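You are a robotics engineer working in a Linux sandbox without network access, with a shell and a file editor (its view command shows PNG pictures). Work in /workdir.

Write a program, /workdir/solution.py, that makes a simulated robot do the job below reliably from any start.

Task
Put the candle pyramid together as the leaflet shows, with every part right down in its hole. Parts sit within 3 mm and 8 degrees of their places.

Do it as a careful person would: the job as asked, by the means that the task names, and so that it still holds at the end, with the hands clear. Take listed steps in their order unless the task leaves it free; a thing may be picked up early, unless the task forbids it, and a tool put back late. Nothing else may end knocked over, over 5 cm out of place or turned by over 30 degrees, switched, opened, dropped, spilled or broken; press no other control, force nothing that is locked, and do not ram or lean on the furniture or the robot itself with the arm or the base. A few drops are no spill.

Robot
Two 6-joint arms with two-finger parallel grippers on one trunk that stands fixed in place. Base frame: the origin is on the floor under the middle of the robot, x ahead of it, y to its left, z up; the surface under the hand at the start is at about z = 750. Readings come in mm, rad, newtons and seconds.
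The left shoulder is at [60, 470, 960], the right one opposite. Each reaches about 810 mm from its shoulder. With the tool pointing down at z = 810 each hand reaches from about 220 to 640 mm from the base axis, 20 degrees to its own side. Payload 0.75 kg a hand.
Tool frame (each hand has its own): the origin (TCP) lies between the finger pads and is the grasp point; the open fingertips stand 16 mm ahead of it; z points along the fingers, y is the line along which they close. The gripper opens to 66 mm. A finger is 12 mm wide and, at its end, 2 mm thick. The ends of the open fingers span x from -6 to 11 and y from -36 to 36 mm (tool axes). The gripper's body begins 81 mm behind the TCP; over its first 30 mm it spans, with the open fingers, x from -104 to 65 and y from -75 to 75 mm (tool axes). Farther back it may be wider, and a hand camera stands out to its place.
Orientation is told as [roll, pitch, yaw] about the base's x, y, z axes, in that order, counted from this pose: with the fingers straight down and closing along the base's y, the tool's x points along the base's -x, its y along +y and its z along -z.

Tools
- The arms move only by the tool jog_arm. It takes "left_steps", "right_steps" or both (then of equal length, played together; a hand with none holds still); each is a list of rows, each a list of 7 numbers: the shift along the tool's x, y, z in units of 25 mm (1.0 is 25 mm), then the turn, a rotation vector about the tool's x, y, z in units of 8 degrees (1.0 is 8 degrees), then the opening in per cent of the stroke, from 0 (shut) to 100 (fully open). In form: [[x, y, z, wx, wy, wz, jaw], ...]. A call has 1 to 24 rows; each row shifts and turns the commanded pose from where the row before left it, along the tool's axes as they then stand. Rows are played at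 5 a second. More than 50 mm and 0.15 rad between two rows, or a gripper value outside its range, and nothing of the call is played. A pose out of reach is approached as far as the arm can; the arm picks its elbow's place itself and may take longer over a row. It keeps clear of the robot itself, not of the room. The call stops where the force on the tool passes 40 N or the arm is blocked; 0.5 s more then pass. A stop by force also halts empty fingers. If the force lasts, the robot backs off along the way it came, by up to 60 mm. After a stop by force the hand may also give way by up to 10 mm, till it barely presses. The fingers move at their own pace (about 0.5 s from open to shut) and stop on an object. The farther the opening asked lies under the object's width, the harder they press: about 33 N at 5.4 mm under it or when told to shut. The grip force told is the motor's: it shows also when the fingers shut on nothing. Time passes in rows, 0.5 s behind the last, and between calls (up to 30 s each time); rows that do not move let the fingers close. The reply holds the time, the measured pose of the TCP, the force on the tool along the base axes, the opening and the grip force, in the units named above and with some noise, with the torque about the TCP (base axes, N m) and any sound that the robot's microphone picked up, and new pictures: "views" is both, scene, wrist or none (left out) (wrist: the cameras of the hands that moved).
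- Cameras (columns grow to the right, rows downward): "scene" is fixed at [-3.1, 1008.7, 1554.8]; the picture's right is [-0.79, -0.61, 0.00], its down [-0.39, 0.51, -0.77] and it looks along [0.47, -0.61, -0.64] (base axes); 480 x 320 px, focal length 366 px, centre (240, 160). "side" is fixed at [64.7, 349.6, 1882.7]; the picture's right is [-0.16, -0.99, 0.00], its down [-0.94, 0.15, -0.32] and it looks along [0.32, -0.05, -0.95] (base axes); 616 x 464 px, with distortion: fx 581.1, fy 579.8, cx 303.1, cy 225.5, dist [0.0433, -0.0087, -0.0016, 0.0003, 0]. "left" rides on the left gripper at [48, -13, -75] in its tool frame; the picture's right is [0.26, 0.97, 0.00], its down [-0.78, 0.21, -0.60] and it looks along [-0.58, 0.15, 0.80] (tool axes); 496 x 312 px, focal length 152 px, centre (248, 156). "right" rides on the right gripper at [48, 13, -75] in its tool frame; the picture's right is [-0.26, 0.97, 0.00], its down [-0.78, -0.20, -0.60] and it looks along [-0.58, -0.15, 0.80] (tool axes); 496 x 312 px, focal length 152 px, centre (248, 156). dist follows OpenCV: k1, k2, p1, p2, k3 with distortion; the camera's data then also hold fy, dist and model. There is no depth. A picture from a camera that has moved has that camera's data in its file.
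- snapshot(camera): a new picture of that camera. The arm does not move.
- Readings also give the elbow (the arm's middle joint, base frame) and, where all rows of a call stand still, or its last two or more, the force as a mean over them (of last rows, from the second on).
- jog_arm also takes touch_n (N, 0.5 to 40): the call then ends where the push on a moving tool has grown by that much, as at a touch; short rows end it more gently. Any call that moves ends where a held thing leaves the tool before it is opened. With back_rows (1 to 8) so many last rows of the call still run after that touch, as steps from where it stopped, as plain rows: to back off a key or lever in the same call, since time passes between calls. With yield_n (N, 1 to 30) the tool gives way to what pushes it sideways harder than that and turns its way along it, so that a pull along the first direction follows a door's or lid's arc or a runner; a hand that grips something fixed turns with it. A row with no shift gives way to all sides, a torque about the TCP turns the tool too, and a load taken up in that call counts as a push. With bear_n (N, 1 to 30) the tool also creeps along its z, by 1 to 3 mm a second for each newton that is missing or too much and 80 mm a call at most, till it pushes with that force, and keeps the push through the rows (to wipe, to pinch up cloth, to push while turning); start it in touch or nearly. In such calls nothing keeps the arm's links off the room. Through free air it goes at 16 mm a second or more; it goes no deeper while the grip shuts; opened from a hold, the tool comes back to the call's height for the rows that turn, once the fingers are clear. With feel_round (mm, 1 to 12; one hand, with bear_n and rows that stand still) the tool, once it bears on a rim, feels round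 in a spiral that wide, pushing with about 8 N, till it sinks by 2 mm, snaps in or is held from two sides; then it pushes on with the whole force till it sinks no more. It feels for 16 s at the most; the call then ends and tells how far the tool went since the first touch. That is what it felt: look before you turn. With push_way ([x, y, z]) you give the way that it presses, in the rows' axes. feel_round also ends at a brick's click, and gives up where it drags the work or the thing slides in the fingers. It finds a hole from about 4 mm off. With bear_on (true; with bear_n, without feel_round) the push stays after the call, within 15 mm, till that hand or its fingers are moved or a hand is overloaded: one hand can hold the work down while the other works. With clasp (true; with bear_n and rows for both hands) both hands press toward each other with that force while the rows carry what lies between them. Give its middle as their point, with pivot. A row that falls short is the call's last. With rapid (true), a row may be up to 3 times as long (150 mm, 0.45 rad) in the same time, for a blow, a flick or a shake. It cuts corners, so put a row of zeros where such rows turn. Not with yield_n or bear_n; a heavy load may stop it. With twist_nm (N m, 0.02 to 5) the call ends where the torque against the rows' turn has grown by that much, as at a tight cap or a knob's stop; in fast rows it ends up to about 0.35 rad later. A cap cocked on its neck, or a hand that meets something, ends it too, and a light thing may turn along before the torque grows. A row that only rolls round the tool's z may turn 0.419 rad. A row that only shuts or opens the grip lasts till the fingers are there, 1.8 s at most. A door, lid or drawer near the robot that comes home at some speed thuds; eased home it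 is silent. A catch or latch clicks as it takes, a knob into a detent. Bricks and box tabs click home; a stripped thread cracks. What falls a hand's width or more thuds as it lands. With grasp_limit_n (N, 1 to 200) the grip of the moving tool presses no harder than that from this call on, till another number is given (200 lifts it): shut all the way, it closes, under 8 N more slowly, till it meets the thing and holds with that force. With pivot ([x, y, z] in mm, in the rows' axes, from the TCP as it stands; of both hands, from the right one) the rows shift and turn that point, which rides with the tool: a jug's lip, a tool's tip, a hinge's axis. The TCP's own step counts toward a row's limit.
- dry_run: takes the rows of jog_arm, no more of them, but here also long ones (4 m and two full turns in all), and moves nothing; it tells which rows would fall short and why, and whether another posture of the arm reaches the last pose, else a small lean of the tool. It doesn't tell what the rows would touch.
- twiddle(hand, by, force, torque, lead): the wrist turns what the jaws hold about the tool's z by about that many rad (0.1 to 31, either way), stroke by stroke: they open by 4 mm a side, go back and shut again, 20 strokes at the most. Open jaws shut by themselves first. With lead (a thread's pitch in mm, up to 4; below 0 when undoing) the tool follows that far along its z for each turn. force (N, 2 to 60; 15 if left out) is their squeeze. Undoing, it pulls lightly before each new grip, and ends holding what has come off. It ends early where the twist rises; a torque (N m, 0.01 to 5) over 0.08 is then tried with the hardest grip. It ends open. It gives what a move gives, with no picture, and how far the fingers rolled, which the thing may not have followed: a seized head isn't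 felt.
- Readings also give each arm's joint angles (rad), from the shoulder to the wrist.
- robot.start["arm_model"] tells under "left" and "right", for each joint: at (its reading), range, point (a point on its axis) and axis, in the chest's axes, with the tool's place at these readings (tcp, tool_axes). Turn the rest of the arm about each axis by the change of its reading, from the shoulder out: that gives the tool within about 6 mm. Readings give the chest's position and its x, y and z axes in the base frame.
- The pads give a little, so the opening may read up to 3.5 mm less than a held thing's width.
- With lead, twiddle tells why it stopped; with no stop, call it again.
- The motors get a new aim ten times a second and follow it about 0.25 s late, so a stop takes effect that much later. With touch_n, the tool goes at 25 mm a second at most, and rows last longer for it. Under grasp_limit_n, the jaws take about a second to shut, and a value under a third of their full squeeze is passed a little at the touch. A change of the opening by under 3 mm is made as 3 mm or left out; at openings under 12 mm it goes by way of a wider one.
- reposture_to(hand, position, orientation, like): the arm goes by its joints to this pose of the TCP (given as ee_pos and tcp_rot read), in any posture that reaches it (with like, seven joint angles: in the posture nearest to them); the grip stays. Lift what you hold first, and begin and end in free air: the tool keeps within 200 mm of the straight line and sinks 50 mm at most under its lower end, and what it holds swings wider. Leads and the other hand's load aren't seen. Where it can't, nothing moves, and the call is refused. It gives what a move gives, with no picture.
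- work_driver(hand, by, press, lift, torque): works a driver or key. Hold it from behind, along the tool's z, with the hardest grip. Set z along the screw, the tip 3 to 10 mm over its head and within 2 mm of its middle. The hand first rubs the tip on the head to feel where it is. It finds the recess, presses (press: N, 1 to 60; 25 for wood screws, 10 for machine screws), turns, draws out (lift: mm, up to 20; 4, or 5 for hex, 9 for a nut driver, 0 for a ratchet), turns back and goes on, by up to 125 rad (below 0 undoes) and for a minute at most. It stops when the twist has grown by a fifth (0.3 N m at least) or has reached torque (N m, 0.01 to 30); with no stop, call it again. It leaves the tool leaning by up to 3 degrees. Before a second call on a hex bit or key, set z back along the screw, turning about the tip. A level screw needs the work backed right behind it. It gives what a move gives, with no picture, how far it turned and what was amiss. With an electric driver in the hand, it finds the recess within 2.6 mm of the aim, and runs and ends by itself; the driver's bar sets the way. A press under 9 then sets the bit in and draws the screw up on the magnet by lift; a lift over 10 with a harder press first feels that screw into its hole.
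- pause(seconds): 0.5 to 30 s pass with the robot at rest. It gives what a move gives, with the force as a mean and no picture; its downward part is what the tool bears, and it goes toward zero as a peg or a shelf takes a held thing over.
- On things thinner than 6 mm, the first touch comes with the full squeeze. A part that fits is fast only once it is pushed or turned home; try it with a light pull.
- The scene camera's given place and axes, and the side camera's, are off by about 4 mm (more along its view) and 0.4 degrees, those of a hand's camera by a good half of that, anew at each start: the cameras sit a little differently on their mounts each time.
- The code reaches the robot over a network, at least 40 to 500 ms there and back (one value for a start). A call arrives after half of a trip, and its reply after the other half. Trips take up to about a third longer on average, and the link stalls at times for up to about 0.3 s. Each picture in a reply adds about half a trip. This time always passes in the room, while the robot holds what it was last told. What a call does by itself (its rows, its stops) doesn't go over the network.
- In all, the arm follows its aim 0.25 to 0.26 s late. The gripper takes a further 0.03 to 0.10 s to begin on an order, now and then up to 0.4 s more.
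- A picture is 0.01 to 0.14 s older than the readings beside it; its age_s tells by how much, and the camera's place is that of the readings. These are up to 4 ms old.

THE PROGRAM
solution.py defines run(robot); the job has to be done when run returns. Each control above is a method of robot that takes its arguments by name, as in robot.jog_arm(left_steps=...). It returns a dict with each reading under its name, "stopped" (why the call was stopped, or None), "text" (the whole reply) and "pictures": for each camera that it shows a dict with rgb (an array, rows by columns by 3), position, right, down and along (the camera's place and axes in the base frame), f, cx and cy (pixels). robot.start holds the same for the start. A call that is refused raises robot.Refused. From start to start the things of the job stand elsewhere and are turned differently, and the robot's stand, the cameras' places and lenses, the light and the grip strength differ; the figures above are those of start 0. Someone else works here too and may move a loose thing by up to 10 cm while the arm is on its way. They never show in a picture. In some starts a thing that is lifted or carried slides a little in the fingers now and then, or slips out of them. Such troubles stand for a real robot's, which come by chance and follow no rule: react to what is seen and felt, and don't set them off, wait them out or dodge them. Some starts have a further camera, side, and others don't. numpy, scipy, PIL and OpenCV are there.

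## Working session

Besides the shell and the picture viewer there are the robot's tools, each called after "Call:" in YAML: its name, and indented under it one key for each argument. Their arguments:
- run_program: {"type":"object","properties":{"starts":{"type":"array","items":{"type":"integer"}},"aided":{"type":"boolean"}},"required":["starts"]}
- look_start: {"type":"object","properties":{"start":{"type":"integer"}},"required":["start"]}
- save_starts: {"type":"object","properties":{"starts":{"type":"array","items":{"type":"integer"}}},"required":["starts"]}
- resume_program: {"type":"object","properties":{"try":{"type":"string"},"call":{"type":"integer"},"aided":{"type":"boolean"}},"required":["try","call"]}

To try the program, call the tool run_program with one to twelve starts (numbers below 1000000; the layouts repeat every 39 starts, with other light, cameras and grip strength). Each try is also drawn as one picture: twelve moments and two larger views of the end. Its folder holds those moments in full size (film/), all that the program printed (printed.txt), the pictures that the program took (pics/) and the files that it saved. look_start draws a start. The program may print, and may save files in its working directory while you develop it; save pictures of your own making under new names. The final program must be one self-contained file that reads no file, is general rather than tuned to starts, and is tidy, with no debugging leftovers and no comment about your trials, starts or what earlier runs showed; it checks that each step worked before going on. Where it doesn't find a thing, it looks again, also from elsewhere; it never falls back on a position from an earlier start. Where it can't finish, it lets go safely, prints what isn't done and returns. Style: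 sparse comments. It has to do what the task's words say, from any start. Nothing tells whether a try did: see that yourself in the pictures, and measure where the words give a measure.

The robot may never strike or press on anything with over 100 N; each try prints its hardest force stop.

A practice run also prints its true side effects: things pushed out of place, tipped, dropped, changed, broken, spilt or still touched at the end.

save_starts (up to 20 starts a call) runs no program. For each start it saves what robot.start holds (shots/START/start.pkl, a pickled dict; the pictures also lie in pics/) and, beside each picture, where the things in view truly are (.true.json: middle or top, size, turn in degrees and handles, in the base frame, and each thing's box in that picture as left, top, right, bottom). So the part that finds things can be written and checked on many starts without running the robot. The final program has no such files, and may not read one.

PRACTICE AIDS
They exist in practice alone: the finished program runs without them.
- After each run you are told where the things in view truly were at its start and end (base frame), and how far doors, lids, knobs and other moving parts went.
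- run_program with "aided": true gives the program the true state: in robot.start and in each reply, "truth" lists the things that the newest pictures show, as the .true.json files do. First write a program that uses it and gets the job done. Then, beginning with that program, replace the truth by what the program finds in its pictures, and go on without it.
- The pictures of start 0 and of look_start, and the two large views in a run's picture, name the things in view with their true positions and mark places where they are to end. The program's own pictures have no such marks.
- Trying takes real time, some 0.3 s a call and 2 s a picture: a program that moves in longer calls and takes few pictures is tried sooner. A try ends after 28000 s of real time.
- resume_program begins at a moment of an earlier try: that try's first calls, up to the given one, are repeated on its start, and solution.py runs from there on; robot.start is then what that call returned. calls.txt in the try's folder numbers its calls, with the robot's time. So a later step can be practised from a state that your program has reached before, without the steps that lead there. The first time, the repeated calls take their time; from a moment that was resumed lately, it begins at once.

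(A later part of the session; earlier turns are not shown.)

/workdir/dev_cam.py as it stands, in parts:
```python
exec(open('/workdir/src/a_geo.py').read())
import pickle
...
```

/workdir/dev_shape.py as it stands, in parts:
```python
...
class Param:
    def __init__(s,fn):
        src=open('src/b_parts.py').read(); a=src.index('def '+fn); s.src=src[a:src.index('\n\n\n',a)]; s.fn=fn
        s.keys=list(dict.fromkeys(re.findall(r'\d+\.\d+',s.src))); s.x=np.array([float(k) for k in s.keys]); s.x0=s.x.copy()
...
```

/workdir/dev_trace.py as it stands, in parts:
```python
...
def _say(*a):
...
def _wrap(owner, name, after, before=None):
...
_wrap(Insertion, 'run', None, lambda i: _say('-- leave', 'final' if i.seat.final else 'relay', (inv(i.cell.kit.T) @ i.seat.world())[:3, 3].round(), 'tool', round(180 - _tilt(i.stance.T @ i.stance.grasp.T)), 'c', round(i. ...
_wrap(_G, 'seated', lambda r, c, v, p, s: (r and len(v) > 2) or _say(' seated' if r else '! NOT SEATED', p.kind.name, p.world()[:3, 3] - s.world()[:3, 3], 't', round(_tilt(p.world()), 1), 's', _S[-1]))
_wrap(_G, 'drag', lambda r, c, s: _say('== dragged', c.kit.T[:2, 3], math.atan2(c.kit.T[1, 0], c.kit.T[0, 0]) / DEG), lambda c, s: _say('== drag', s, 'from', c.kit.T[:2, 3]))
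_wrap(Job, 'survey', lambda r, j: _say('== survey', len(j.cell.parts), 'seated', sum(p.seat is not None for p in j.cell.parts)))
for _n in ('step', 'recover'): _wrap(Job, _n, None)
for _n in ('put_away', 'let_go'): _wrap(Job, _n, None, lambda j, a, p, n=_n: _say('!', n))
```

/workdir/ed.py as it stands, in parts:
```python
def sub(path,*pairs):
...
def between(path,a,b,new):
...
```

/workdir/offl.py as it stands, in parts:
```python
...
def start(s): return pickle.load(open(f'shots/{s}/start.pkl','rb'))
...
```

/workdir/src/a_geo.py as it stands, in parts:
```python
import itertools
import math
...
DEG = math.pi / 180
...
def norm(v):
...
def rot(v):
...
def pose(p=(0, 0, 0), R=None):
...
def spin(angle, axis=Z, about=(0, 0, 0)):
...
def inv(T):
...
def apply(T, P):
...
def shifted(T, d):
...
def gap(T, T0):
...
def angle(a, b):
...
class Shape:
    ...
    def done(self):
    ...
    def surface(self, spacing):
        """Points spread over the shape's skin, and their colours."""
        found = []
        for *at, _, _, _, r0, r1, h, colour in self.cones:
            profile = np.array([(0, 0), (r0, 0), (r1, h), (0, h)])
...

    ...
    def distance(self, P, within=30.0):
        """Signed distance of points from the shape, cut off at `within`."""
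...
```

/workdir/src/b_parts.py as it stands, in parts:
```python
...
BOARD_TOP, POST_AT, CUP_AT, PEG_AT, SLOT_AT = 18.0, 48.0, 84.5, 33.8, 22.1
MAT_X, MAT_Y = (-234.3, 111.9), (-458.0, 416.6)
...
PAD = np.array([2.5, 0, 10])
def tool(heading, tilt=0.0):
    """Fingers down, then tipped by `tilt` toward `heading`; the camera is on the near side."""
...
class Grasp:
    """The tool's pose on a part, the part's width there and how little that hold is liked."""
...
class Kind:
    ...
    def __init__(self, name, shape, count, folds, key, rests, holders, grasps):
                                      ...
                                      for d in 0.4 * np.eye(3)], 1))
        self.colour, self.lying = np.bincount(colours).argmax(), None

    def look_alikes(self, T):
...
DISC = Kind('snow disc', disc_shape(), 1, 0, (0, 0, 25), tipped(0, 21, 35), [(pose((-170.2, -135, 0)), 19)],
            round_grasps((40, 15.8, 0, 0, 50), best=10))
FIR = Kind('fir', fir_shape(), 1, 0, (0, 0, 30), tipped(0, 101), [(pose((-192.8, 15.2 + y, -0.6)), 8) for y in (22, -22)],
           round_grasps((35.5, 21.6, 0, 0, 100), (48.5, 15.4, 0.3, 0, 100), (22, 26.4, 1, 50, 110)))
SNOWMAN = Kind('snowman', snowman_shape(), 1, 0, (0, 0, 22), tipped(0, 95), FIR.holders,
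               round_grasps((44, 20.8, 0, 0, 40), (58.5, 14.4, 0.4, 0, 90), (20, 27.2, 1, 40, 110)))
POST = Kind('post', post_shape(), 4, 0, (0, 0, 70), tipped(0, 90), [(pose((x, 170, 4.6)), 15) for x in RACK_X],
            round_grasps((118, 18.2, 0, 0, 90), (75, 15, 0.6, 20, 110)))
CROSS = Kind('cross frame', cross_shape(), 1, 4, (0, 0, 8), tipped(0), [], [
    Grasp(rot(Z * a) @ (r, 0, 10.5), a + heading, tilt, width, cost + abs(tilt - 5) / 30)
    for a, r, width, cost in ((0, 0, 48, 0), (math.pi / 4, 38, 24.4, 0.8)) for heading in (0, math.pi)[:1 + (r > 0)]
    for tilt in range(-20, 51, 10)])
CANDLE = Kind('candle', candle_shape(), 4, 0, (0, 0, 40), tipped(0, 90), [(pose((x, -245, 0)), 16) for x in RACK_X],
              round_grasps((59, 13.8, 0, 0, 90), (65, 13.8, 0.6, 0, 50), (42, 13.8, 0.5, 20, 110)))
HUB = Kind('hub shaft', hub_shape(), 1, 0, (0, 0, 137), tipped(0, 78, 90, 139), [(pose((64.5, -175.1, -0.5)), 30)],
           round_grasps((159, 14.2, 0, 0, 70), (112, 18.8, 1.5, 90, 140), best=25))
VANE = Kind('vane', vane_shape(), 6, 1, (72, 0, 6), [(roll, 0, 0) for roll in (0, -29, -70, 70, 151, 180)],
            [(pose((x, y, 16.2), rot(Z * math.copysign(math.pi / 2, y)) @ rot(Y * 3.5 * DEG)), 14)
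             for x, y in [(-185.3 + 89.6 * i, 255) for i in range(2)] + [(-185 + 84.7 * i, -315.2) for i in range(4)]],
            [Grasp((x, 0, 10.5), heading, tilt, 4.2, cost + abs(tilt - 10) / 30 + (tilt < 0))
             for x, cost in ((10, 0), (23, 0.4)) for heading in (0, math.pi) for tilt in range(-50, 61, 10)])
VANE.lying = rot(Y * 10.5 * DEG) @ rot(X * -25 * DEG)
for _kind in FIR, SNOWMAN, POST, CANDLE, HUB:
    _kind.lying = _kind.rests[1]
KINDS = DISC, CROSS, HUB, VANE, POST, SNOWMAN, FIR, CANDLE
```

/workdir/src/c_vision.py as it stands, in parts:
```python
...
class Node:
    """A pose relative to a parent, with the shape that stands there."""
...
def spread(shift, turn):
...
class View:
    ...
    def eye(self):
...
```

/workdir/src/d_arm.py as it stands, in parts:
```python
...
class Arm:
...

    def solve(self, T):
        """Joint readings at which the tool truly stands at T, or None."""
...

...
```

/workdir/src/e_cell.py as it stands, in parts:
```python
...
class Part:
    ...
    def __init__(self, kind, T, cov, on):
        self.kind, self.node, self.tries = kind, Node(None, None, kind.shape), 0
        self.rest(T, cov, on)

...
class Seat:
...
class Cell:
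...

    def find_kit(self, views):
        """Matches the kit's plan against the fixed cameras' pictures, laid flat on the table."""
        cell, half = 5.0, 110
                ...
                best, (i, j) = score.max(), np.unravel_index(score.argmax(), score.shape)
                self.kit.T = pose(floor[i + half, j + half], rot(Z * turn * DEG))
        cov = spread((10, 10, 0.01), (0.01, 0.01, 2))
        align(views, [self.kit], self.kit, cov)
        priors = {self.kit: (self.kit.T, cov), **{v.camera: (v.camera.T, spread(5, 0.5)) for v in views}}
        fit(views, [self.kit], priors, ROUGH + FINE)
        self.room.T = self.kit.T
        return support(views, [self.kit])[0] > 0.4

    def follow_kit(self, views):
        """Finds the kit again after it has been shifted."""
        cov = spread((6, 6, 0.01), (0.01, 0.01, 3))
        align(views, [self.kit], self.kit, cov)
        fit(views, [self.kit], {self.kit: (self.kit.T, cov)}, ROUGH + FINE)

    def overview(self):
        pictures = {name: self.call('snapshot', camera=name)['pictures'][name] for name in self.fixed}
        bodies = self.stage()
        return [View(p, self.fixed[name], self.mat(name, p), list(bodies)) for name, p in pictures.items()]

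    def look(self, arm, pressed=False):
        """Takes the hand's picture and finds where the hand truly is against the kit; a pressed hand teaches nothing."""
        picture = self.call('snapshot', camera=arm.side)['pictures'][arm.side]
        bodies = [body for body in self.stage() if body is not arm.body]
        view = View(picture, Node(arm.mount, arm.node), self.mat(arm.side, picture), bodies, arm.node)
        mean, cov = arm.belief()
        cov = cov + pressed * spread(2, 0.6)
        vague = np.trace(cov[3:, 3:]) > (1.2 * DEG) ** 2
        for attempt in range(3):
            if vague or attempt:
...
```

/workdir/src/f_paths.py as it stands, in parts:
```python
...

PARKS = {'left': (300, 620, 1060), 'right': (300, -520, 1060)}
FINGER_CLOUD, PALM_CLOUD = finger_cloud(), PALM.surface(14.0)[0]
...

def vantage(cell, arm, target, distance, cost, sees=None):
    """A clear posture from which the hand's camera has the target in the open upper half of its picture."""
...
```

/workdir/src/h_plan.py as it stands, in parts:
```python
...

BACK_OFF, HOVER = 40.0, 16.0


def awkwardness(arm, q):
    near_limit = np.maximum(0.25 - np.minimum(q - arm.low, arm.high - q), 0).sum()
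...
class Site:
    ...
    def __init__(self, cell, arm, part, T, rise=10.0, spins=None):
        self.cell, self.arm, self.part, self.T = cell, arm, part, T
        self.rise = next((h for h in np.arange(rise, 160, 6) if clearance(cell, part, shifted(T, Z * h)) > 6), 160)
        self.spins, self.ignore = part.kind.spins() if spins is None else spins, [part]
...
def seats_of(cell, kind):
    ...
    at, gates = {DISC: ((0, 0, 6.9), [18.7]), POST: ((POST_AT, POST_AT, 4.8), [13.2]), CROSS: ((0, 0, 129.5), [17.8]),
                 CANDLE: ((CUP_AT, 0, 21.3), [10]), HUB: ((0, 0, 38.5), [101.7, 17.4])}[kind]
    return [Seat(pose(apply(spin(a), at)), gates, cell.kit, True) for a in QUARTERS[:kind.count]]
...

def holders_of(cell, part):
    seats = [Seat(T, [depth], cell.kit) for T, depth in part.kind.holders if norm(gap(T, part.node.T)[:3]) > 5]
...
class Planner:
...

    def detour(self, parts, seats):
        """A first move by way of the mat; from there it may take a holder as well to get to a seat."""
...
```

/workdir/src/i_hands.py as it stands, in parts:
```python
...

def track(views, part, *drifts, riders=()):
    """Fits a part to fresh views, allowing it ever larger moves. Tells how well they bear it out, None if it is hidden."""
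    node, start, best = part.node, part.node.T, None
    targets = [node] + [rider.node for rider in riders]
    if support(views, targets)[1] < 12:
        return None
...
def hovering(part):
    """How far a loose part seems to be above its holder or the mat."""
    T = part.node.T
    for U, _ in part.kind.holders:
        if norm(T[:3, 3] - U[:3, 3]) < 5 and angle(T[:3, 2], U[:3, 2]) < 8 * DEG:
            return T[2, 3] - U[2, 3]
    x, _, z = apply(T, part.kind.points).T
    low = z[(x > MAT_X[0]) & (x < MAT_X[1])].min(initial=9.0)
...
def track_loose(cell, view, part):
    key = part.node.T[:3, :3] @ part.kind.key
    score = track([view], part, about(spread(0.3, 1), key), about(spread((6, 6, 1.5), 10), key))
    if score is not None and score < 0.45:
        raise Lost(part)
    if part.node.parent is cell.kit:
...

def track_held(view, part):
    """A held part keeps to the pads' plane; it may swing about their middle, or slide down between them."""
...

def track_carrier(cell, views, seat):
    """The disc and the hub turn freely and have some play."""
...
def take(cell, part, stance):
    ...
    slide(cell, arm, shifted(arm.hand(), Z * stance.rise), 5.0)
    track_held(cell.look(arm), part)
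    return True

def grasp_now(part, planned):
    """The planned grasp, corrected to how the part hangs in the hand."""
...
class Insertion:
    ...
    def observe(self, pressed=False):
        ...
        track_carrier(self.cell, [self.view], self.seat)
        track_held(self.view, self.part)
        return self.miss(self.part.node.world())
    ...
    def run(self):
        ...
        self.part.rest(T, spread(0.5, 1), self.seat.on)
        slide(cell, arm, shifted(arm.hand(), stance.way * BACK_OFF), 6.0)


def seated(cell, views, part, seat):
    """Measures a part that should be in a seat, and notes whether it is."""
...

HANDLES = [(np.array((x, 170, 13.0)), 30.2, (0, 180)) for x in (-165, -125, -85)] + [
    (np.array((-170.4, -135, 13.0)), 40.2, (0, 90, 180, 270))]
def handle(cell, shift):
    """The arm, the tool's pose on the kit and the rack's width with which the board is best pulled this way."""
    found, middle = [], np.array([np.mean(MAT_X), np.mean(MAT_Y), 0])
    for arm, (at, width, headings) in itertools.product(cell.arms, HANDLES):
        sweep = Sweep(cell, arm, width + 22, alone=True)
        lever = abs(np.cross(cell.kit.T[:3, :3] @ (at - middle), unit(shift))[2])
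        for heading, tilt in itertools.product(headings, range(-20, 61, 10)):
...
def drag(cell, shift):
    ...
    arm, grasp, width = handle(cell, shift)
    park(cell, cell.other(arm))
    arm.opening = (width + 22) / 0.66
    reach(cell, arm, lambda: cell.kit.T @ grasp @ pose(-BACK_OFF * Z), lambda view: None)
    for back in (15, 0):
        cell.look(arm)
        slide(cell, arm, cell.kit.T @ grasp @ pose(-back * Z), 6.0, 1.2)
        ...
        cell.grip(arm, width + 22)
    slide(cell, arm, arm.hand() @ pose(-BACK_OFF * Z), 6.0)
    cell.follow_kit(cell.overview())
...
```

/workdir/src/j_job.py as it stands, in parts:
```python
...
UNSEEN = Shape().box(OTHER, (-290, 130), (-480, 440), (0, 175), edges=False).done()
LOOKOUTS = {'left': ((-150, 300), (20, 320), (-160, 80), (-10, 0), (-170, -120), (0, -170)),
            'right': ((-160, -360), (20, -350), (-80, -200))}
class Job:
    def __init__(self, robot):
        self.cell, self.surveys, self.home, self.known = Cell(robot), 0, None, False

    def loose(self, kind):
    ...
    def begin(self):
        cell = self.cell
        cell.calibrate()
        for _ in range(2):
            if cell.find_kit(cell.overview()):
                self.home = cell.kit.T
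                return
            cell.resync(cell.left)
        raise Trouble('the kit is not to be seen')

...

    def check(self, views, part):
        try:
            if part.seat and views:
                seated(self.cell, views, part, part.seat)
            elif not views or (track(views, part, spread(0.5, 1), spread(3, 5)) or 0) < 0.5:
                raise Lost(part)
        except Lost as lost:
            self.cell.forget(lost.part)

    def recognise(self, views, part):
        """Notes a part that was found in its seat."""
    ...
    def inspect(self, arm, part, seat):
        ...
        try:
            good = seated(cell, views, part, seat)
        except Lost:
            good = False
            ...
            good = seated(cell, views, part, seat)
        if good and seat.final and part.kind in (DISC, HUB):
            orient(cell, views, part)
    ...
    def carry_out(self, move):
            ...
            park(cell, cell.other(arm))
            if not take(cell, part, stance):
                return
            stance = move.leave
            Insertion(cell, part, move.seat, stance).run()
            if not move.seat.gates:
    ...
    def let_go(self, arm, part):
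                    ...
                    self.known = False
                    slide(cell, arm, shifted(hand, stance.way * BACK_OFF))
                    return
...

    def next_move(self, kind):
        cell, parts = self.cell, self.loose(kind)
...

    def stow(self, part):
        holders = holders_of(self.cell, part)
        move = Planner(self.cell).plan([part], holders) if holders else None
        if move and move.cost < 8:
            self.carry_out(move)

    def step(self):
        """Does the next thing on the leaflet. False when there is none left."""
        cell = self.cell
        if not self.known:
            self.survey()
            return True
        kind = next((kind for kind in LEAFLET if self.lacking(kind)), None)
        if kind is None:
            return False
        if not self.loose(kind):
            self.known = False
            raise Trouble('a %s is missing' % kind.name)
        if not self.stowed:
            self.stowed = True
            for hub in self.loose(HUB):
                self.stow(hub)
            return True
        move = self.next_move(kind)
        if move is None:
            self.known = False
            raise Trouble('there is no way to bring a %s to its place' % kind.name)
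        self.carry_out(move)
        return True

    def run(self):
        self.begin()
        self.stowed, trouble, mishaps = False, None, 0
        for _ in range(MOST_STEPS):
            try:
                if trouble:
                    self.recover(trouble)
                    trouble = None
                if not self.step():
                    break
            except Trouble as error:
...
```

```bash
cd /workdir && cat > tmp.py <<'EOF'
from ed import *
sub('src/b_parts.py',
('''VANE.lying = rot(Y * 10.5 * DEG) @ rot(X * -25 * DEG)
for _kind in FIR, SNOWMAN, POST, CANDLE, HUB:
    _kind.lying = _kind.rests[1]
''','''VANE.lying = rot(Y * 10.5 * DEG) @ rot(X * -25 * DEG)
FINIAL = [Grasp((0, 0, h), 0, tilt, 14.2, abs(tilt - 15) / 30 + (h - 160) / 8)
          for h in (160, 164, 167, 169) for tilt in range(-10, 51, 10)]
'''),
('''        self.colour, self.lying = np.bincount(colours).argmax(), None
''','''        self.colour = np.bincount(colours).argmax()
        self.lying = next((R for R in self.rests if abs(R[2, 2]) < 0.25), None)
'''))
sub('src/d_arm.py',
('''    def solve(self, T):''','''    def lose_bearings(self):
        self.doubt[18:24, 18:24] += spread(3, (0.05, 0.05, 0.6))

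    def solve(self, T):'''))
sub('src/e_cell.py',
('''self.kind, self.node, self.tries = kind, Node(None, None, kind.shape), 0''','''self.kind, self.node, self.tries, self.moves = kind, Node(None, None, kind.shape), 0, 0'''),
('''    def find_kit(self, views):
        """Matches''','''    def search_kit(self, views):
        """Matches'''),
('''                self.kit.T = pose(floor[i + half, j + half], rot(Z * turn * DEG))
        cov =''','''                self.kit.T = pose(floor[i + half, j + half], rot(Z * turn * DEG))

    def find_kit(self):
        views = self.overview()
        self.search_kit(views)
        cov ='''))
between('src/e_cell.py','    def follow_kit','    def overview','''    def follow_kit(self, views):
        """Finds the kit again after it has been shifted."""
        cov = spread((6, 6, 0.01), (0.01, 0.01, 3))
        align(views, [self.kit], self.kit, cov)
        fit(views, [self.kit], {self.kit: (self.kit.T, cov)}, ROUGH + FINE)

    def check_kit(self):
        """Tells whether the kit still stands where it did, and finds it if not."""
        views, before = self.overview(), self.kit.T
        score = support(views, [self.kit])[0]
        self.search_kit(views)
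        self.follow_kit(views)
        if support(views, [self.kit])[0] < max(score + 0.12, 0.4):
            self.kit.T = before
            return True
        for arm in self.arms:
            arm.lose_bearings()
        return False

''')
sub('src/f_paths.py',
('''def vantage(cell''','''def back_off(cell, arm, way):
    goals = [shifted(arm.hand(), way * BACK_OFF * share) for share in (1, 0.75, 0.5, 0.3)]
    slide(cell, arm, next((T for T in goals if arm.solve(T) is not None), goals[-1]), 6.0)


def vantage(cell'''),
('''PARKS = {''','''BACK_OFF, HOVER = 40.0, 16.0
PARKS = {'''))
sub('src/h_plan.py',
('''BACK_OFF, HOVER = 40.0, 16.0


''',''),
('''        self.rise = next((h''','''        self.rise = rise and next((h'''),
('''HUB: ((0, 0, 38.5), [101.7, 17.4])''','''HUB: ((0, 0, 39.8), [100.4, 16.1])'''))
between('src/h_plan.py','    def detour',None,'''    def detour(self, parts, seats, limit):
        """A first move by way of the mat; from there it may take a holder as well to get to a seat."""
        for part in parts:
            if part.kind.lying is not None and part.moves < 4:
                spots = spots_of(self.cell, part, part.kind.lying, 150)
                best = self.relayed(part, seats, spots, limit)
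                if not best and limit == math.inf and not in_holder(part):
                    best = self.relayed(part, holders_of(self.cell, part), spots, limit)
                if best:
                    return best
        return None
''')
sub('src/h_plan.py',
('''def holders_of(''','''def in_the_way(cell, kind, seat):
    """The loose parts that lie in a seat or over it."""
    P = np.vstack([apply(seat.world(), kind.points) + Z * h for h in (0, 12, 24)])
    return [p for p in cell.parts if not p.seat and p.kind.shape.distance(apply(inv(p.world()), P), 2.0).min() < 1]


def in_holder(part):
    """The pose of the holder in which a part stands, or None."""
    T = part.node.T
    return next((U for U, _ in part.kind.holders
                 if norm(T[:3, 3] - U[:3, 3]) < 5 and angle(T[:3, 2], U[:3, 2]) < 8 * DEG), None)


def holders_of('''))
sub('src/i_hands.py',
('''    T = part.node.T
    for U, _ in part.kind.holders:
        if norm(T[:3, 3] - U[:3, 3]) < 5 and angle(T[:3, 2], U[:3, 2]) < 8 * DEG:
            return T[2, 3] - U[2, 3]
''','''    T, holder = part.node.T, in_holder(part)
    if holder is not None:
        return T[2, 3] - holder[2, 3]
'''),
('''def track(views, part, *drifts, riders=()):''','''def track(cell, views, part, *drifts):'''),
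('''    targets = [node] + [rider.node for rider in riders]
    if support''','''    targets = [node] + [rider.node for rider in cell.riders(part) if rider.seat]
    if support'''),
('''track([view], part''','''track(cell, [view], part'''),
('''def track_held(view''','''def track_held(cell, view'''),
('''track_held(cell.look''','''track_held(cell, cell.look'''),
('''track_held(self.view''','''track_held(self.cell, self.view'''),
('''            track_held(view''','''            track_held(self.cell, view'''),
('''        slide(cell, arm, shifted(arm.hand(), stance.way * BACK_OFF), 6.0)''','''        back_off(cell, arm, stance.way)'''),
('''    key = part.node.T[:3, :3] @ part.kind.key
    score = track(cell, [view], part, about(spread(0.3, 1), key), about(spread((6, 6, 1.5), 10), key))
''','''    key = part.node.T[:3, :3] @ part.kind.key
    score = (track_seated(cell, [view], part) if part.seat else
             track(cell, [view], part, about(spread(0.3, 1), key), about(spread((6, 6, 1.5), 10), key)))
'''))
between('src/i_hands.py','def track_carrier','def grasp_now','''def track_seated(cell, views, part):
    """The disc and the hub turn freely, and the frame may lean."""
    score = track(cell, views, part, spread((0.2, 0.2, 0.05), (0.3, 0.3, 3)), spread((0.4, 0.4, 0.1), (0.8, 0.8, 15)),
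                  spread((4, 4, 0.2), (2.5, 2.5, 6)))
    if score is not None and score < 0.55 and part.kind in (DISC, HUB):
        return orient(cell, views, part)
    return score


def track_carrier(cell, views, seat):
    for part in cell.parts:
        if part.node is seat.on:
            score = track_seated(cell, views, part)
            if score is not None and score < 0.4:
                raise Lost(part)


def seize(cell, part, stance):
    """Shuts the fingers on a part. False if it turns out to lie otherwise than the plan assumed."""
    arm, grasp = stance.arm, stance.grasp

    def goal(back):
        return shifted(matched(part.kind, part.world(), stance.T) @ grasp.T, stance.way * back)

    def review(view):
        for other in cell.parts:
            near = norm(apply(other.world(), other.kind.key) - goal(0)[:3, 3]) < 110
            if other is part or near and not other.seat and not part.tries:
                track_loose(cell, view, other)

    park(cell, cell.other(arm))
    arm.opening = stance.opening / 0.66
    reach(cell, arm, lambda: goal(BACK_OFF), review)
    for back, tolerance in ((13, 1.5), (0, 0.7), (0, 0.7), (0, None)):
        track_loose(cell, cell.look(arm), part)
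        moved, left = gap(goal(0), stance.T @ grasp.T), gap(goal(0), arm.hand())
        if back and (norm(moved[:3]) > 4 or norm(moved[3:]) > 7 * DEG):
            return False
        if tolerance is None or norm(left[:3]) < 1.0:
            break
        slide(cell, arm, goal(back), 6.0, tolerance)
    cell.grip(arm, 0)
    if not -4.5 < arm.width - grasp.width < 2.5 or arm.width < 1.2:
        cell.grip(arm, stance.opening)
        back_off(cell, arm, stance.way)
        raise Trouble('the grip on the %s is wrong' % part.kind.name)
    return True


def take(cell, part, stance):
    """Grasps a part and lifts it clear."""
    arm, grasp = stance.arm, stance.grasp
    if not seize(cell, part, stance):
        return False
    T = inv(arm.hand()) @ part.world()
    pinched = apply(matched(part.kind, T, inv(grasp.T)) @ grasp.T, PAD)
    T = shifted(T, -Y * pinched[1])
    part.hang(arm, T, about(spread((0.8, 0.3, 0.6), 2), PAD - T[:3, 3]))
    slide(cell, arm, shifted(arm.hand(), Z * stance.rise), 5.0)
    track_held(cell, cell.look(arm), part)
    return True


def lean(part):
    """How far the top of the cross frame or of the hub stands off its place."""
    top = Z * part.kind.key[2]
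    return norm((apply(part.world(), top) - apply(part.seat.world(), top))[:2])


def straighten(cell, part):
    """Takes hold of the cross frame or the hub where it sits, and sets the frame upright by it."""
    sites = [Site(cell, arm, part, part.world(), 0) for arm in cell.arms]
    stances = [site.stance(grasp) for site in sites for grasp in (FINIAL if part.kind is HUB else part.kind.grasps)]
    stance = min(filter(None, stances), key=lambda s: s.cost + s.grasp.cost, default=None)
    if stance is None:
        raise Trouble('there is no hold on the %s' % part.kind.name)
    arm = stance.arm
    if seize(cell, part, stance):
        T = matched(part.kind, part.seat.world(), part.world())
        held = apply(inv(part.world()) @ arm.hand(), PAD)
        try:
            slide(cell, arm, shifted(arm.hand(), (apply(T, held) - apply(part.world(), held)) * (1, 1, 0)), 2.0, 0.6)
        finally:
            cell.grip(arm, stance.opening)
        part.rest(T, spread((1, 1, 0.2), 1), cell.kit, part.seat)
        back_off(cell, arm, stance.way)
        track_loose(cell, cell.look(arm), part)


''')
between('src/i_hands.py','def seated','HANDLES =','''def seated(cell, views, part, seat, strict=False):
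    """Measures a part that should be in a seat, and notes whether it is."""
    track_carrier(cell, views, seat)
    sag = spin(4 * DEG, Y, (12, 0, 0)) if part.kind is VANE and seat.final else np.eye(4)
    target = matched(part.kind, seat.world() @ sag, part.world())
    play = 10.0 if part.kind in (CROSS, HUB) and seat.final and not strict else 0.0
    part.rest(target, spread((0.3 + play / 3, 0.3 + play / 3, 2.5), 2), seat.on)
    score = track(cell, views, part, spread(0.1, 0.1), spread((4, 4, 7), 8))
    if score is not None and score < 0.45:
        raise Lost(part)
    d, tilt = gap(part.world(), target), angle(part.world()[:3, 2], target[:3, 2])
    good = score is not None and norm(d[:2]) < (2.2 if strict else 3.5 + play) and d[2] < 2.6 - 0.6 * strict and tilt < 8 * DEG
    if good and seat.final:
        part.rest(shifted(part.world(), -Z * d[2]), spread((1, 1, 0.15), 1), seat.on, seat)
        track(cell, views, part, spread(0.1, 0.1))
    return good


''')
between('src/i_hands.py','    slide(cell, arm, arm.hand() @ pose(-BACK_OFF * Z), 6.0)',None,'''    back_off(cell, arm, -arm.hand()[:3, 2])
    cell.follow_kit(cell.overview())
    for each in cell.arms:
        each.lose_bearings()
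    cell.look(arm)
''')
sub('src/i_hands.py',('''    found, middle = [], np.array([np.mean(MAT_X), np.mean(MAT_Y), 0])
''','''    found = []
'''),('(at - middle)','(at - MAT_MIDDLE)'),('HANDLES = ','MAT_MIDDLE = np.array([np.mean(MAT_X), np.mean(MAT_Y), 0])\nHANDLES = '))

sub('src/j_job.py',
('''        self.cell, self.surveys, self.home, self.known = Cell(robot), 0, None, False
''','''        self.cell, self.known, self.stowed, self.dragged = Cell(robot), False, False, np.zeros(3)
        self.surveys = self.drags = self.audits = self.nudges = 0
'''),
('''            if cell.find_kit(cell.overview()):
                self.home = cell.kit.T
                return
            cell.resync(cell.left)
''','''            if cell.find_kit():
                return
            for arm in cell.arms:
                cell.follow(arm, np.linspace(arm.q, solved(arm, pose(PARKS[arm.side], tool(0))), 20))
'''),
('''            good = seated(cell, views, part, seat)
        except Lost:''','''            good = seated(cell, views, part, seat, strict=True)
        except Lost:'''),
('''        if good and seat.final and part.kind in (DISC, HUB):''','''        if good and seat.final and part.kind in (DISC, HUB) and not cell.riders(part):'''),
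('''            park(cell, cell.other(arm))
            if not take(cell, part, stance):
                return
            stance = move.leave
''','''            if not take(cell, part, stance):
                return
            stance, part.moves = move.leave, part.moves + 1
'''),
('''                    slide(cell, arm, shifted(hand, stance.way * BACK_OFF))''','''                    back_off(cell, arm, stance.way)'''),
('''        cell = self.cell
        for arm in cell.arms:
            part = cell.held(arm)
            if part and arm.width''','''        cell = self.cell
        if not cell.check_kit():
            self.known = False
        for arm in cell.arms:
            part = cell.held(arm)
            if part and arm.width'''),
('''LOOKOUTS =''','''SHIFTS = [[far * np.array([-math.cos(a), math.sin(a), 0]) for a in np.radians([-45, 35, 0, 75, -85])] for far in (38, 70)]
FAIR, MOST_STEPS, MOST_MISHAPS = 9.0, 160, 14
LOOKOUTS ='''))
between('src/j_job.py','    def check(','    def recognise','''    def check(self, views, part):
        """Forgets a part that the views don't bear out; a seated one has the benefit of the doubt."""
        if part.seat:
            gone = views and support(views, [part.node])[0] < 0.5 and (track_seated(self.cell, views, part) or 1) < 0.33
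        else:
            gone = not views or (track(self.cell, views, part, spread(0.5, 1), spread(3, 5)) or 0) < 0.5
        if gone:
            self.cell.forget(part)

''')
between('src/j_job.py','    def next_move',None,'''    def stow(self, part):
        holders = holders_of(self.cell, part)
        move = Planner(self.cell).plan([part], holders) if holders else None
        if move and move.cost < FAIR:
            self.carry_out(move)

    def open_seats(self, kind):
        """Far seats come first, and vanes go in so that they balance."""
        cell = self.cell
        placed = [part for part in cell.parts if part.seat]
        load = sum((part.seat.T[:2, 3] for part in placed if part.kind is VANE), np.zeros(2))
        seats = [seat for seat in seats_of(cell, kind)
                 if all(norm(seat.world()[:3, 3] - part.world()[:3, 3]) > 14 for part in placed)]
        return sorted(seats, key=lambda seat: (kind is VANE and norm(load + seat.T[:2, 3]) > 1.1 * SLOT_AT,
                                               -norm(seat.world()[:3, 3] - cell.left.shoulder)))

    def move_to(self, kind, seat, shift=np.zeros(3)):
        """The best move toward a seat, were the board shifted by so much."""
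        cell, before = self.cell, self.cell.kit.T
        parts = [part for part in in_the_way(cell, kind, seat) if part.kind is kind] or self.loose(kind)
        early = [Seat(seat.T, seat.gates, seat.on, True, 5.0)] if kind is CANDLE else []
        cell.kit.T = shifted(before, shift)
        try:
            return Planner(cell).plan(parts, [seat] + early)
        finally:
            cell.kit.T = before

    def helpful_shift(self, kind, seat, limit):
        for ring in SHIFTS if self.drags < 5 else ():
            shifts = [to - self.dragged for to in [np.zeros(3)] + ring if norm(to - self.dragged) > 20]
            moves = [(self.move_to(kind, seat, shift), shift) for shift in shifts]
            move, shift = min(moves, key=lambda m: m[0].cost if m[0] else math.inf)
            if move and move.cost < limit:
                return shift
        return None

    def shift_board(self, shift):
        cell = self.cell
        for part in [part for part in cell.parts if part.node.parent is cell.kit and not part.seat]:
            if apply(part.node.T, part.kind.points)[:, 0].min() < MAT_X[0] - 10 and not in_holder(part) is not None:
                self.stow(part)
        before, self.drags, self.nudges = apply(cell.kit.T, MAT_MIDDLE), self.drags + 1, 0
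        try:
            drag(cell, shift)
        finally:
            self.dragged = self.dragged + apply(cell.kit.T, MAT_MIDDLE) - before

    def advance(self, kind):
        """Brings a part of this kind nearer to a seat, or shifts the board where an arm doesn't reach."""
        cell, seats = self.cell, self.open_seats(kind)
        for seat in seats:
            for part in in_the_way(cell, kind, seat):
                if part.kind is not kind and part.moves < 3:
                    part.moves += 1
                    return self.stow(part)
            move = self.move_to(kind, seat)
            cost = move.cost if move else math.inf
            shift = self.helpful_shift(kind, seat, cost - 2.5) if cost > FAIR else None
            if shift is not None:
                return self.shift_board(shift)
            if cost > FAIR and (move or seat is seats[-1]):
                move = Planner(cell).detour(self.loose(kind), seats, cost - 1) or move
            if move:
                return self.carry_out(move)
        self.known = False
        raise Trouble('there is no way to bring a %s to its place' % kind.name)

    def audit(self):
        """Looks the pyramid over from several sides; what seems amiss gets a closer look."""
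        cell, views = self.cell, []
        target = apply(cell.kit.T, (0, 0, 100))
        for arm, side in ((cell.right, 0.5), (cell.left, -0.9), (cell.left, 0.0)):
            q = vantage(cell, arm, target, 230, lambda sight, far: far / 150 + norm(sight - (0.8, side, -0.5)) * 2)
            if q is not None:
                park(cell, cell.other(arm))
                travel(cell, arm, q)
                views.append(cell.look(arm))
        views, self.audits = [view for view in views if view.sure], self.audits + 1
        for part in sorted((part for part in cell.parts if part.seat), key=lambda part: LEAFLET.index(part.kind)):
            seen, before = nearest_views(views, part, 3), (part.world(), part.cov, part.seat.on, part.seat)
            with contextlib.suppress(Lost):
                if not seen or seated(cell, seen, part, part.seat):
                    continue
            part.rest(*before)
            self.inspect(cell.left, part, part.seat)

    def step(self):
        """Does the next thing on the leaflet. False when there is none left."""
        cell = self.cell
        kind = next((kind for kind in LEAFLET if self.lacking(kind)), None)
        top = next((part for k in (HUB, CROSS) for part in cell.parts if part.kind is k and part.seat), None)
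        if not self.known:
            self.survey()
        elif not self.stowed:
            self.stowed = True
            for hub in self.loose(HUB):
                self.stow(hub)
        elif kind in (HUB, None) and top and lean(top) > (2.5 if top.kind is HUB else 1.5) and self.nudges < 4:
            self.nudges += 1
            straighten(cell, top)
        elif kind and not self.loose(kind):
            self.known = False
            raise Trouble('a %s is missing' % kind.name)
        elif kind:
            self.checked = False
            self.advance(kind)
        elif norm(self.dragged) > 43 and self.drags < 8:
            self.checked = False
            self.shift_board(-self.dragged)
        elif not self.checked and self.audits < 4:
            self.checked = True
            self.audit()
        else:
            return False
        return True

    def work(self):
        trouble, mishaps = None, 0
        for _ in range(MOST_STEPS):
            try:
                if trouble:
                    self.recover(trouble)
                    trouble = None
                if not self.step():
                    return
            except Trouble as error:
                trouble, mishaps = error, mishaps + 1
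                print('trouble:', error)
                if mishaps > MOST_MISHAPS:
                    return

    def finish(self):
        """Frees the hands, takes them away and tells what isn't done."""
        cell = self.cell
        for arm in cell.arms:
            try:
                withdraw(cell, arm)
                if cell.held(arm):
                    self.let_go(arm, cell.held(arm))
                park(cell, arm)
            except Trouble as error:
                print('trouble:', error)
        undone = ['%d x %s' % (self.lacking(kind), kind.name) for kind in LEAFLET if self.lacking(kind)]
        undone += ['the frame leans' for part in cell.parts if part.kind is HUB and part.seat and lean(part) > 4]
        print('not done: ' + ', '.join(undone) if undone else 'the pyramid is complete')


def run(robot):
    job = Job(robot)
    try:
        job.begin()
    except Trouble as error:
        print('nothing is done:', error)
        return
    job.work()
    job.finish()
''')
sub('src/j_job.py',('and not in_holder(part) is not None','and in_holder(part) is None'),
('''self.cell, self.known, self.stowed, self.dragged = Cell(robot), False, False, np.zeros(3)
''','''self.cell, self.dragged = Cell(robot), np.zeros(3)
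        self.known = self.stowed = self.checked = False
'''))
sub('src/a_geo.py',('import itertools','import contextlib\nimport itertools'))
sub('dev_trace.py',('''lambda r, c, v, p, s: (r and len(v) > 2) or _say(' seated' if r else '! NOT SEATED',''','''lambda r, c, v, p, s, strict=False: (r and len(v) > 2) or _say(' seated' if r else ' doubt' if strict else '! NOT SEATED','''),
('''for _n in ('step', 'recover')''','''_wrap(_G, 'straighten', lambda r, c, p: _say('== straightened', lean(p)), lambda c, p: _say('== straighten', p.kind.name, lean(p)))
_wrap(Job, 'audit', lambda r, j: _say('== audit', [lean(p) for p in j.cell.parts if p.kind in (CROSS, HUB) and p.seat], sum(p.seat is not None for p in j.cell.parts)))
_wrap(Cell, 'check_kit', lambda r, c: r or _say('! kit moved', c.kit.T[:2, 3]))
for _n in ('step', 'recover')'''))
EOF
python tmp.py && sh build.sh && cat > t46.py <<'EOF'
exec(open('dev.py').read())
FOUND=pickle.load(open('found.pkl','rb'))
class Fake:
    def __init__(s,n): s.start=offl.start(n)
def setup(s,base=None):
    j=Job(Fake(s)); c=j.cell; K,parts=FOUND[s]; K=pose((*(base or K[:2,3]),762)); c.kit.T=c.room.T=K
    for name,T in parts: c.parts.append(Part(next(k for k in KINDS if k.name==name),K@T,None,c.kit))
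    for a in c.arms: a.q=a.solve(pose(PARKS[a.side],tool(0)))
    j.known=j.checked=True; j.audits=9
    return j
def desc(c,m):
    f=lambda s:round(180-angle((s.T@s.grasp.T)[:3,2],Z)/DEG)
    return '%s%s%s %.1f(%d/%d)'%(m.part.kind.name[:4],'' if m.take.arm is c.left else 'R','' if m.seat.final and not m.seat.drop else 'v' if m.seat.final else '>h' if m.seat.gates else '>m',m.cost,f(m.take),f(m.leave))
OUT=[]; T0=[0]
def _do(j,m):
    t=time.time()-T0[0]; T0[0]=time.time()
    if m.cost>4 or t>15: OUT.append(desc(j.cell,m)+('[%ds]'%t if t>15 else ''))
    T=m.seat.world() if m.part.kind.folds==1 else m.leave.T
    if m.part.kind is HUB: T=T@spin(np.random.uniform(0,1))
    m.part.moves+=1
    m.part.rest(shifted(T,-Z*m.seat.drop),None,m.seat.on,m.seat if m.seat.final else None)
Job.carry_out=_do
def drag(c,shift):
    arm,g,w=handle(c,shift); c.kit.T=shifted(c.kit.T,shift); OUT.append('DRAG%s%s'%(shift[:2].round(),arm.side[0]))
def job(j):
    OUT.clear(); T0[0]=time.time()
    try:
        for _ in range(60):
            if not j.step(): break
    except Trouble as e: OUT.append('NO: %s '%e+str([p.node.T[:2,3].round().tolist() for p in j.cell.parts if not p.seat][:6]))
    return OUT
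if __name__=='__main__':
  for s in map(int,sys.argv[1:]):
    t=time.time(); j=setup(s); print(s,j.cell.kit.T[:2,3].round(),', '.join(job(j)),'| %ds'%(time.time()-t),flush=True)
EOF
python -c "
import pickle;print(sorted(pickle.load(open('found.pkl','rb'))))"; (OMP_NUM_THREADS=1 timeout 550 python t46.py 0 9 > o1.txt 2>&1 &  OMP_NUM_THREADS=1 timeout 550 python t46.py 21 22 > o2.txt 2>&1; wait); cat o1.txt o2.txt
```

```text
[0, 3, 9, 12, 14, 16, 26, 29, 31, 34]
0 [526. 342.] cand 2.0(0/0)[23s], hub >m 8.7(31/32)[114s], vane 5.4(26/30), DRAG[-57.  40.]l, vane 6.1(26/30)[16s], DRAG[ 57. -40.]l | 196s
9 [575. 235.] vaneR>h 4.3(28/6)[95s], DRAG[-31.  22.]l, candR>h 5.3(50/50), vaneR>h 8.4(3/4), vane 4.1(16/20), vaneR>m 8.7(14/32)[71s], DRAG[-39. -22.]l, vaneR>m 9.5(34/47)[22s], DRAG[70. -0.]l | 252s
Traceback (most recent call last):
  File "/workdir/t46.py", line 34, in <module>
    t=time.time(); j=setup(s); print(s,j.cell.kit.T[:2,3].round(),', '.join(job(j)),'| %ds'%(time.time()-t),flush=True)
                     ~~~~~^^^
  File "/workdir/t46.py", line 6, in setup
    j=Job(Fake(s)); c=j.cell; K,parts=FOUND[s]; K=pose((*(base or K[:2,3]),762)); c.kit.T=c.room.T=K
                                      ~~~~~^^^
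KeyError: 21
```

```bash
cd /workdir && cat > tmp.py <<'EOF'
exec(open('t46.py').read().split("if __name__")[0])
for s,base in ((0,(525,340)),(0,(525,290)),(0,(525,240)),(0,(575,240)),(0,(575,140))):
  j=setup(s,base); c=j.cell
  v=next(p for p in c.parts if p.kind is VANE); c.parts=[v]; K=c.kit.T
  print(base)
  for sh in ((0,0),(-27,-27),(-38,0),(-31,22),(-50,-50),(-57,40)):
    c.kit.T=shifted(K,(*sh,0)); row=[]
    for U,_ in VANE.holders:
        v.node.T=U; r=[]
        for a in c.arms:
            S=Site(c,a,v,v.world()); b=min((g.cost+S.bound(g) for g in VANE.grasps))
            r.append('%.1f'%b if b<99 else '-')
        row.append('/'.join(r))
    print('  ',sh,' '.join('%9s'%x for x in row))
print([U[:2,3].round().tolist() for U,_ in VANE.holders])
EOF
python tmp.py
```

```text
(525, 340)
   (0, 0)     0.2/-     0.2/-   0.1/0.1   0.5/0.6   1.9/2.2       -/-
   (-27, -27)     0.2/-     0.2/-   0.1/0.1   0.5/0.2   1.8/1.1       -/-
   (-38, 0)     0.2/-     0.2/-   0.1/0.1   0.1/0.1   1.1/1.4       -/-
   (-31, 22)     0.2/-     0.2/-   0.1/0.1   0.1/0.6   0.9/1.9     3.2/-
   (-50, -50)     0.3/-     0.2/-   0.1/0.1   0.5/0.2   1.8/0.3     -/2.1
   (-57, 40)     0.2/-     0.2/-   0.1/0.1   0.1/0.5   0.2/1.7     1.8/-
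(525, 290)
   (0, 0)     0.3/-     0.2/-   0.3/0.2   1.1/0.2   3.0/1.3       -/-
   (-27, -27)     0.3/-     0.3/-   0.5/0.2   1.2/0.2   2.9/0.3     -/2.5
   (-38, 0)     0.3/-     0.2/-   0.1/0.1   0.6/0.2   2.0/0.6     -/2.7
   (-31, 22)     0.2/-     0.2/-   0.1/0.1   0.5/0.2   1.7/1.0     -/3.8
   (-50, -50)     0.3/-     0.3/-   0.4/0.2   1.3/0.2   2.9/0.2     -/1.3
   (-57, 40)     0.2/-     0.2/-   0.1/0.1   0.1/0.1   0.9/0.8   3.0/2.8
(525, 240)
   (0, 0)     0.3/-     0.3/-   0.9/0.2   2.1/0.2     -/0.5     -/3.3
   (-27, -27)     0.3/-     0.3/-   1.1/0.2   2.2/0.2     -/0.2     -/1.5
   (-38, 0)     0.3/-     0.3/-   0.6/0.2   1.5/0.2   3.1/0.2     -/1.6
   (-31, 22)     0.3/-     0.3/-   0.5/0.2   1.1/0.2   2.9/0.2     -/2.2
   (-50, -50)     0.3/-     0.3/-   1.3/0.2   2.3/0.2     -/0.2     -/0.5
   (-57, 40)     0.3/-     0.3/-   0.1/0.1   0.6/0.2   1.8/0.2     -/1.8
(575, 240)
   (0, 0)     0.3/-     0.2/-   1.5/0.2   3.2/0.2     -/1.8       -/-
   (-27, -27)     0.3/-     0.3/-   1.7/0.2   3.2/0.2     -/0.6       -/-
   (-38, 0)     0.3/-     0.3/-   1.0/0.2   2.3/0.2     -/0.8       -/-
   (-31, 22)     0.3/-     0.2/-   0.8/0.2   2.0/0.2     -/1.2       -/-
   (-50, -50)     0.3/-     0.3/-   1.8/0.2   3.6/0.2     -/0.2     -/2.1
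   (-57, 40)     0.3/-     0.2/-   0.4/0.2   1.2/0.2   3.0/0.9       -/-
(575, 140)
   (0, 0)     0.3/-     0.3/-     -/0.2     -/0.2     -/0.3       -/-
   (-27, -27)     0.3/-     0.3/-     -/0.3     -/0.3     -/0.2     -/1.8
   (-38, 0)     0.3/-     0.3/-   3.6/0.2     -/0.2     -/0.2     -/1.7
   (-31, 22)     0.3/-     0.3/-   2.8/0.2     -/0.2     -/0.2     -/2.5
   (-50, -50)     0.3/-     0.3/-     -/0.3     -/0.3     -/0.3     -/0.7
   (-57, 40)     0.3/-     0.3/-   1.9/0.2   3.7/0.2     -/0.2     -/1.6
[[-185.0, 255.0], [-96.0, 255.0], [-185.0, -315.0], [-100.0, -315.0], [-16.0, -315.0], [69.0, -315.0]]
```

```bash
cd /workdir && cat > tmp.py <<'EOF'
exec(open('t46.py').read().split("if __name__")[0])
s=int(sys.argv[1]); j=setup(s,eval(sys.argv[2])); c=j.cell
for kind in LEAFLET[:-1]:
    for p in j.loose(kind):
        st=j.open_seats(kind)[0]; p.rest(st.world(),None,st.on,st)
j.stowed=True
print([p.node.T[:3,3].round().tolist() for p in j.loose(VANE)])
mt=Job.move_to
def m2(j,kind,seat,shift=np.zeros(3)):
    m=mt(j,kind,seat,shift); print('%d%s:%s'%(round(math.atan2(*seat.world()[1::-1,0])/DEG),(shift+j.dragged)[:2].round().astype(int).tolist() if shift.any() else '',desc(c,m)[4:] if m else '-'),end=' '); return m
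Job.move_to=m2
print(job(j))
EOF
(python tmp.py 9 None > o1.txt 2>&1 & python tmp.py 34 None > o2.txt 2>&1; wait); cat o1.txt o2.txt
```

```text
[[-185.0, 255.0, 16.0], [-96.0, 255.0, 16.0], [-100.0, -316.0, 16.0], [-15.0, -316.0, 16.0], [69.0, -316.0, 16.0], [-242.0, -355.0, 5.0]]
0: 3.2(17/20) -120:- -120[-27, -27]: 3.7(16/20) -120[-31, 22]: 2.6(4/0) -120[-38, 0]: 2.6(4/0) -120[-10, 37]: 2.6(4/0) -120[-3, -38]:- -120: 2.6(4/0) 60: 3.9(16/20) 120:>h 9.4(47/46) 120[0, 0]:- 120[-27, -27]:- 120[-31, 22]:R>h 8.5(3/4) 120[-38, 0]:>h 9.5(47/46) 120[-3, -38]:- 120[0, 0]:- 120[-49, -49]:- 120[-57, 40]: 5.4(17/20) 120[-70, 0]:R>h 8.2(3/4) 120[-18, 68]: 6.6(17/20) 120[-6, -70]:- 120: 5.4(17/20) -60:R>h 8.8(14/14) -60: 3.0(16/20) 180:- 180[0, 0]:- 180[-27, -27]:- 180[-31, 22]:- 180[-38, 0]:- 180[-10, 37]:- 180[-3, -38]:- 180[0, 0]:- 180[-49, -49]:- 180[-70, 0]:R>h 11.6(44/44) 180[-18, 68]:- 180[-6, -70]:- 180:R>h 11.6(44/44) 180[0, 0]:- 180[-27, -27]:- 180[-31, 22]:- 180[-38, 0]:- 180[-10, 37]:- 180[-3, -38]:- 180[0, 0]:- 180[-49, -49]:- 180[-57, 40]:- 180[-18, 68]:- 180[-6, -70]:- 180: 1.6(32/10) ['vaneR>h 4.3(28/6)[57s]', 'DRAG[-10.  37.]l', 'DRAG[-48.   3.]l', 'vane 5.4(17/20)[95s]', 'vaneR>h 8.8(14/14)', 'DRAG[-13. -40.]l', 'vaneR>m 9.5(34/47)[25s]', 'DRAG[70. -0.]l']
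[[-96.0, 255.0, 16.0], [-184.0, -316.0, 15.0], [-100.0, -316.0, 16.0], [-16.0, -316.0, 16.0], [69.0, -316.0, 16.0], [-241.0, 347.0, 3.0]]
-60: 2.3(32/30) 60:- 60[-27, -27]:- 60[-31, 22]:- 60[-38, 0]:- 60[-10, 37]:- 60[-3, -38]:- 60[-49, -49]:- 60[-57, 40]: 2.9(4/0) 60[-70, 0]: 2.9(4/0) 60[-18, 68]: 4.2(16/20) 60[-6, -70]:- 60: 2.9(4/0) -120: 7.7(27/30) 180:- 180[0, 0]:- 180[-27, -27]:- 180[-31, 22]:- 180[-38, 0]:- 180[-10, 37]:- 180[-3, -38]:- 180[0, 0]:- 180[-49, -49]:- 180[-70, 0]:- 180[-18, 68]:- 180[-6, -70]:- 120:- 120[0, 0]:- 120[-27, -27]:- 120[-31, 22]:- 120[-38, 0]:- 120[-10, 37]:- 120[-3, -38]:- 120[0, 0]:- 120[-49, -49]:- 120[-70, 0]:- 120[-18, 68]:- 120[-6, -70]:- 0:R>h 9.4(4/4) 0[0, 0]:- 0[-27, -27]:- 0[-31, 22]:R>h 11.4(4/4) 0[-38, 0]:- 0[-10, 37]:R>h 11.5(4/4) 0[-3, -38]:- 0[0, 0]:- 0[-49, -49]:- 0[-70, 0]:R>h 11.4(4/4) 0[-18, 68]:R>h 9.5(4/4) 0[-6, -70]:- 180: 2.4(25/10) 0:R>h 9.6(4/4) 0[0, 0]:- 0[-27, -27]:- 0[-31, 22]:- 0[-38, 0]:- 0[-10, 37]:- 0[-3, -38]:- 0[0, 0]:- 0[-49, -49]:- 0[-70, 0]:- 0[-18, 68]:R>h 10.3(4/4) 0[-6, -70]:- 0: 1.8(30/30) 120:- 120[0, 0]:- 120[-27, -27]:- 120[-31, 22]:- 120[-38, 0]:- 120[-10, 37]:- 120[-3, -38]:- 120[0, 0]:- 120[-49, -49]:- 120[-70, 0]:- 120[-18, 68]:- 120[-6, -70]:- 120: 3.3(39/20) ['DRAG[-57.  40.]l', 'vane 2.9(4/0)[61s]', 'vane 7.7(27/30)', 'vaneR>m 7.2(26/30)[291s]', 'vaneR>m 7.6(16/26)[73s]', 'vaneR>m 8.4(13/32)[46s]', 'DRAG[ 57. -40.]l']
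```

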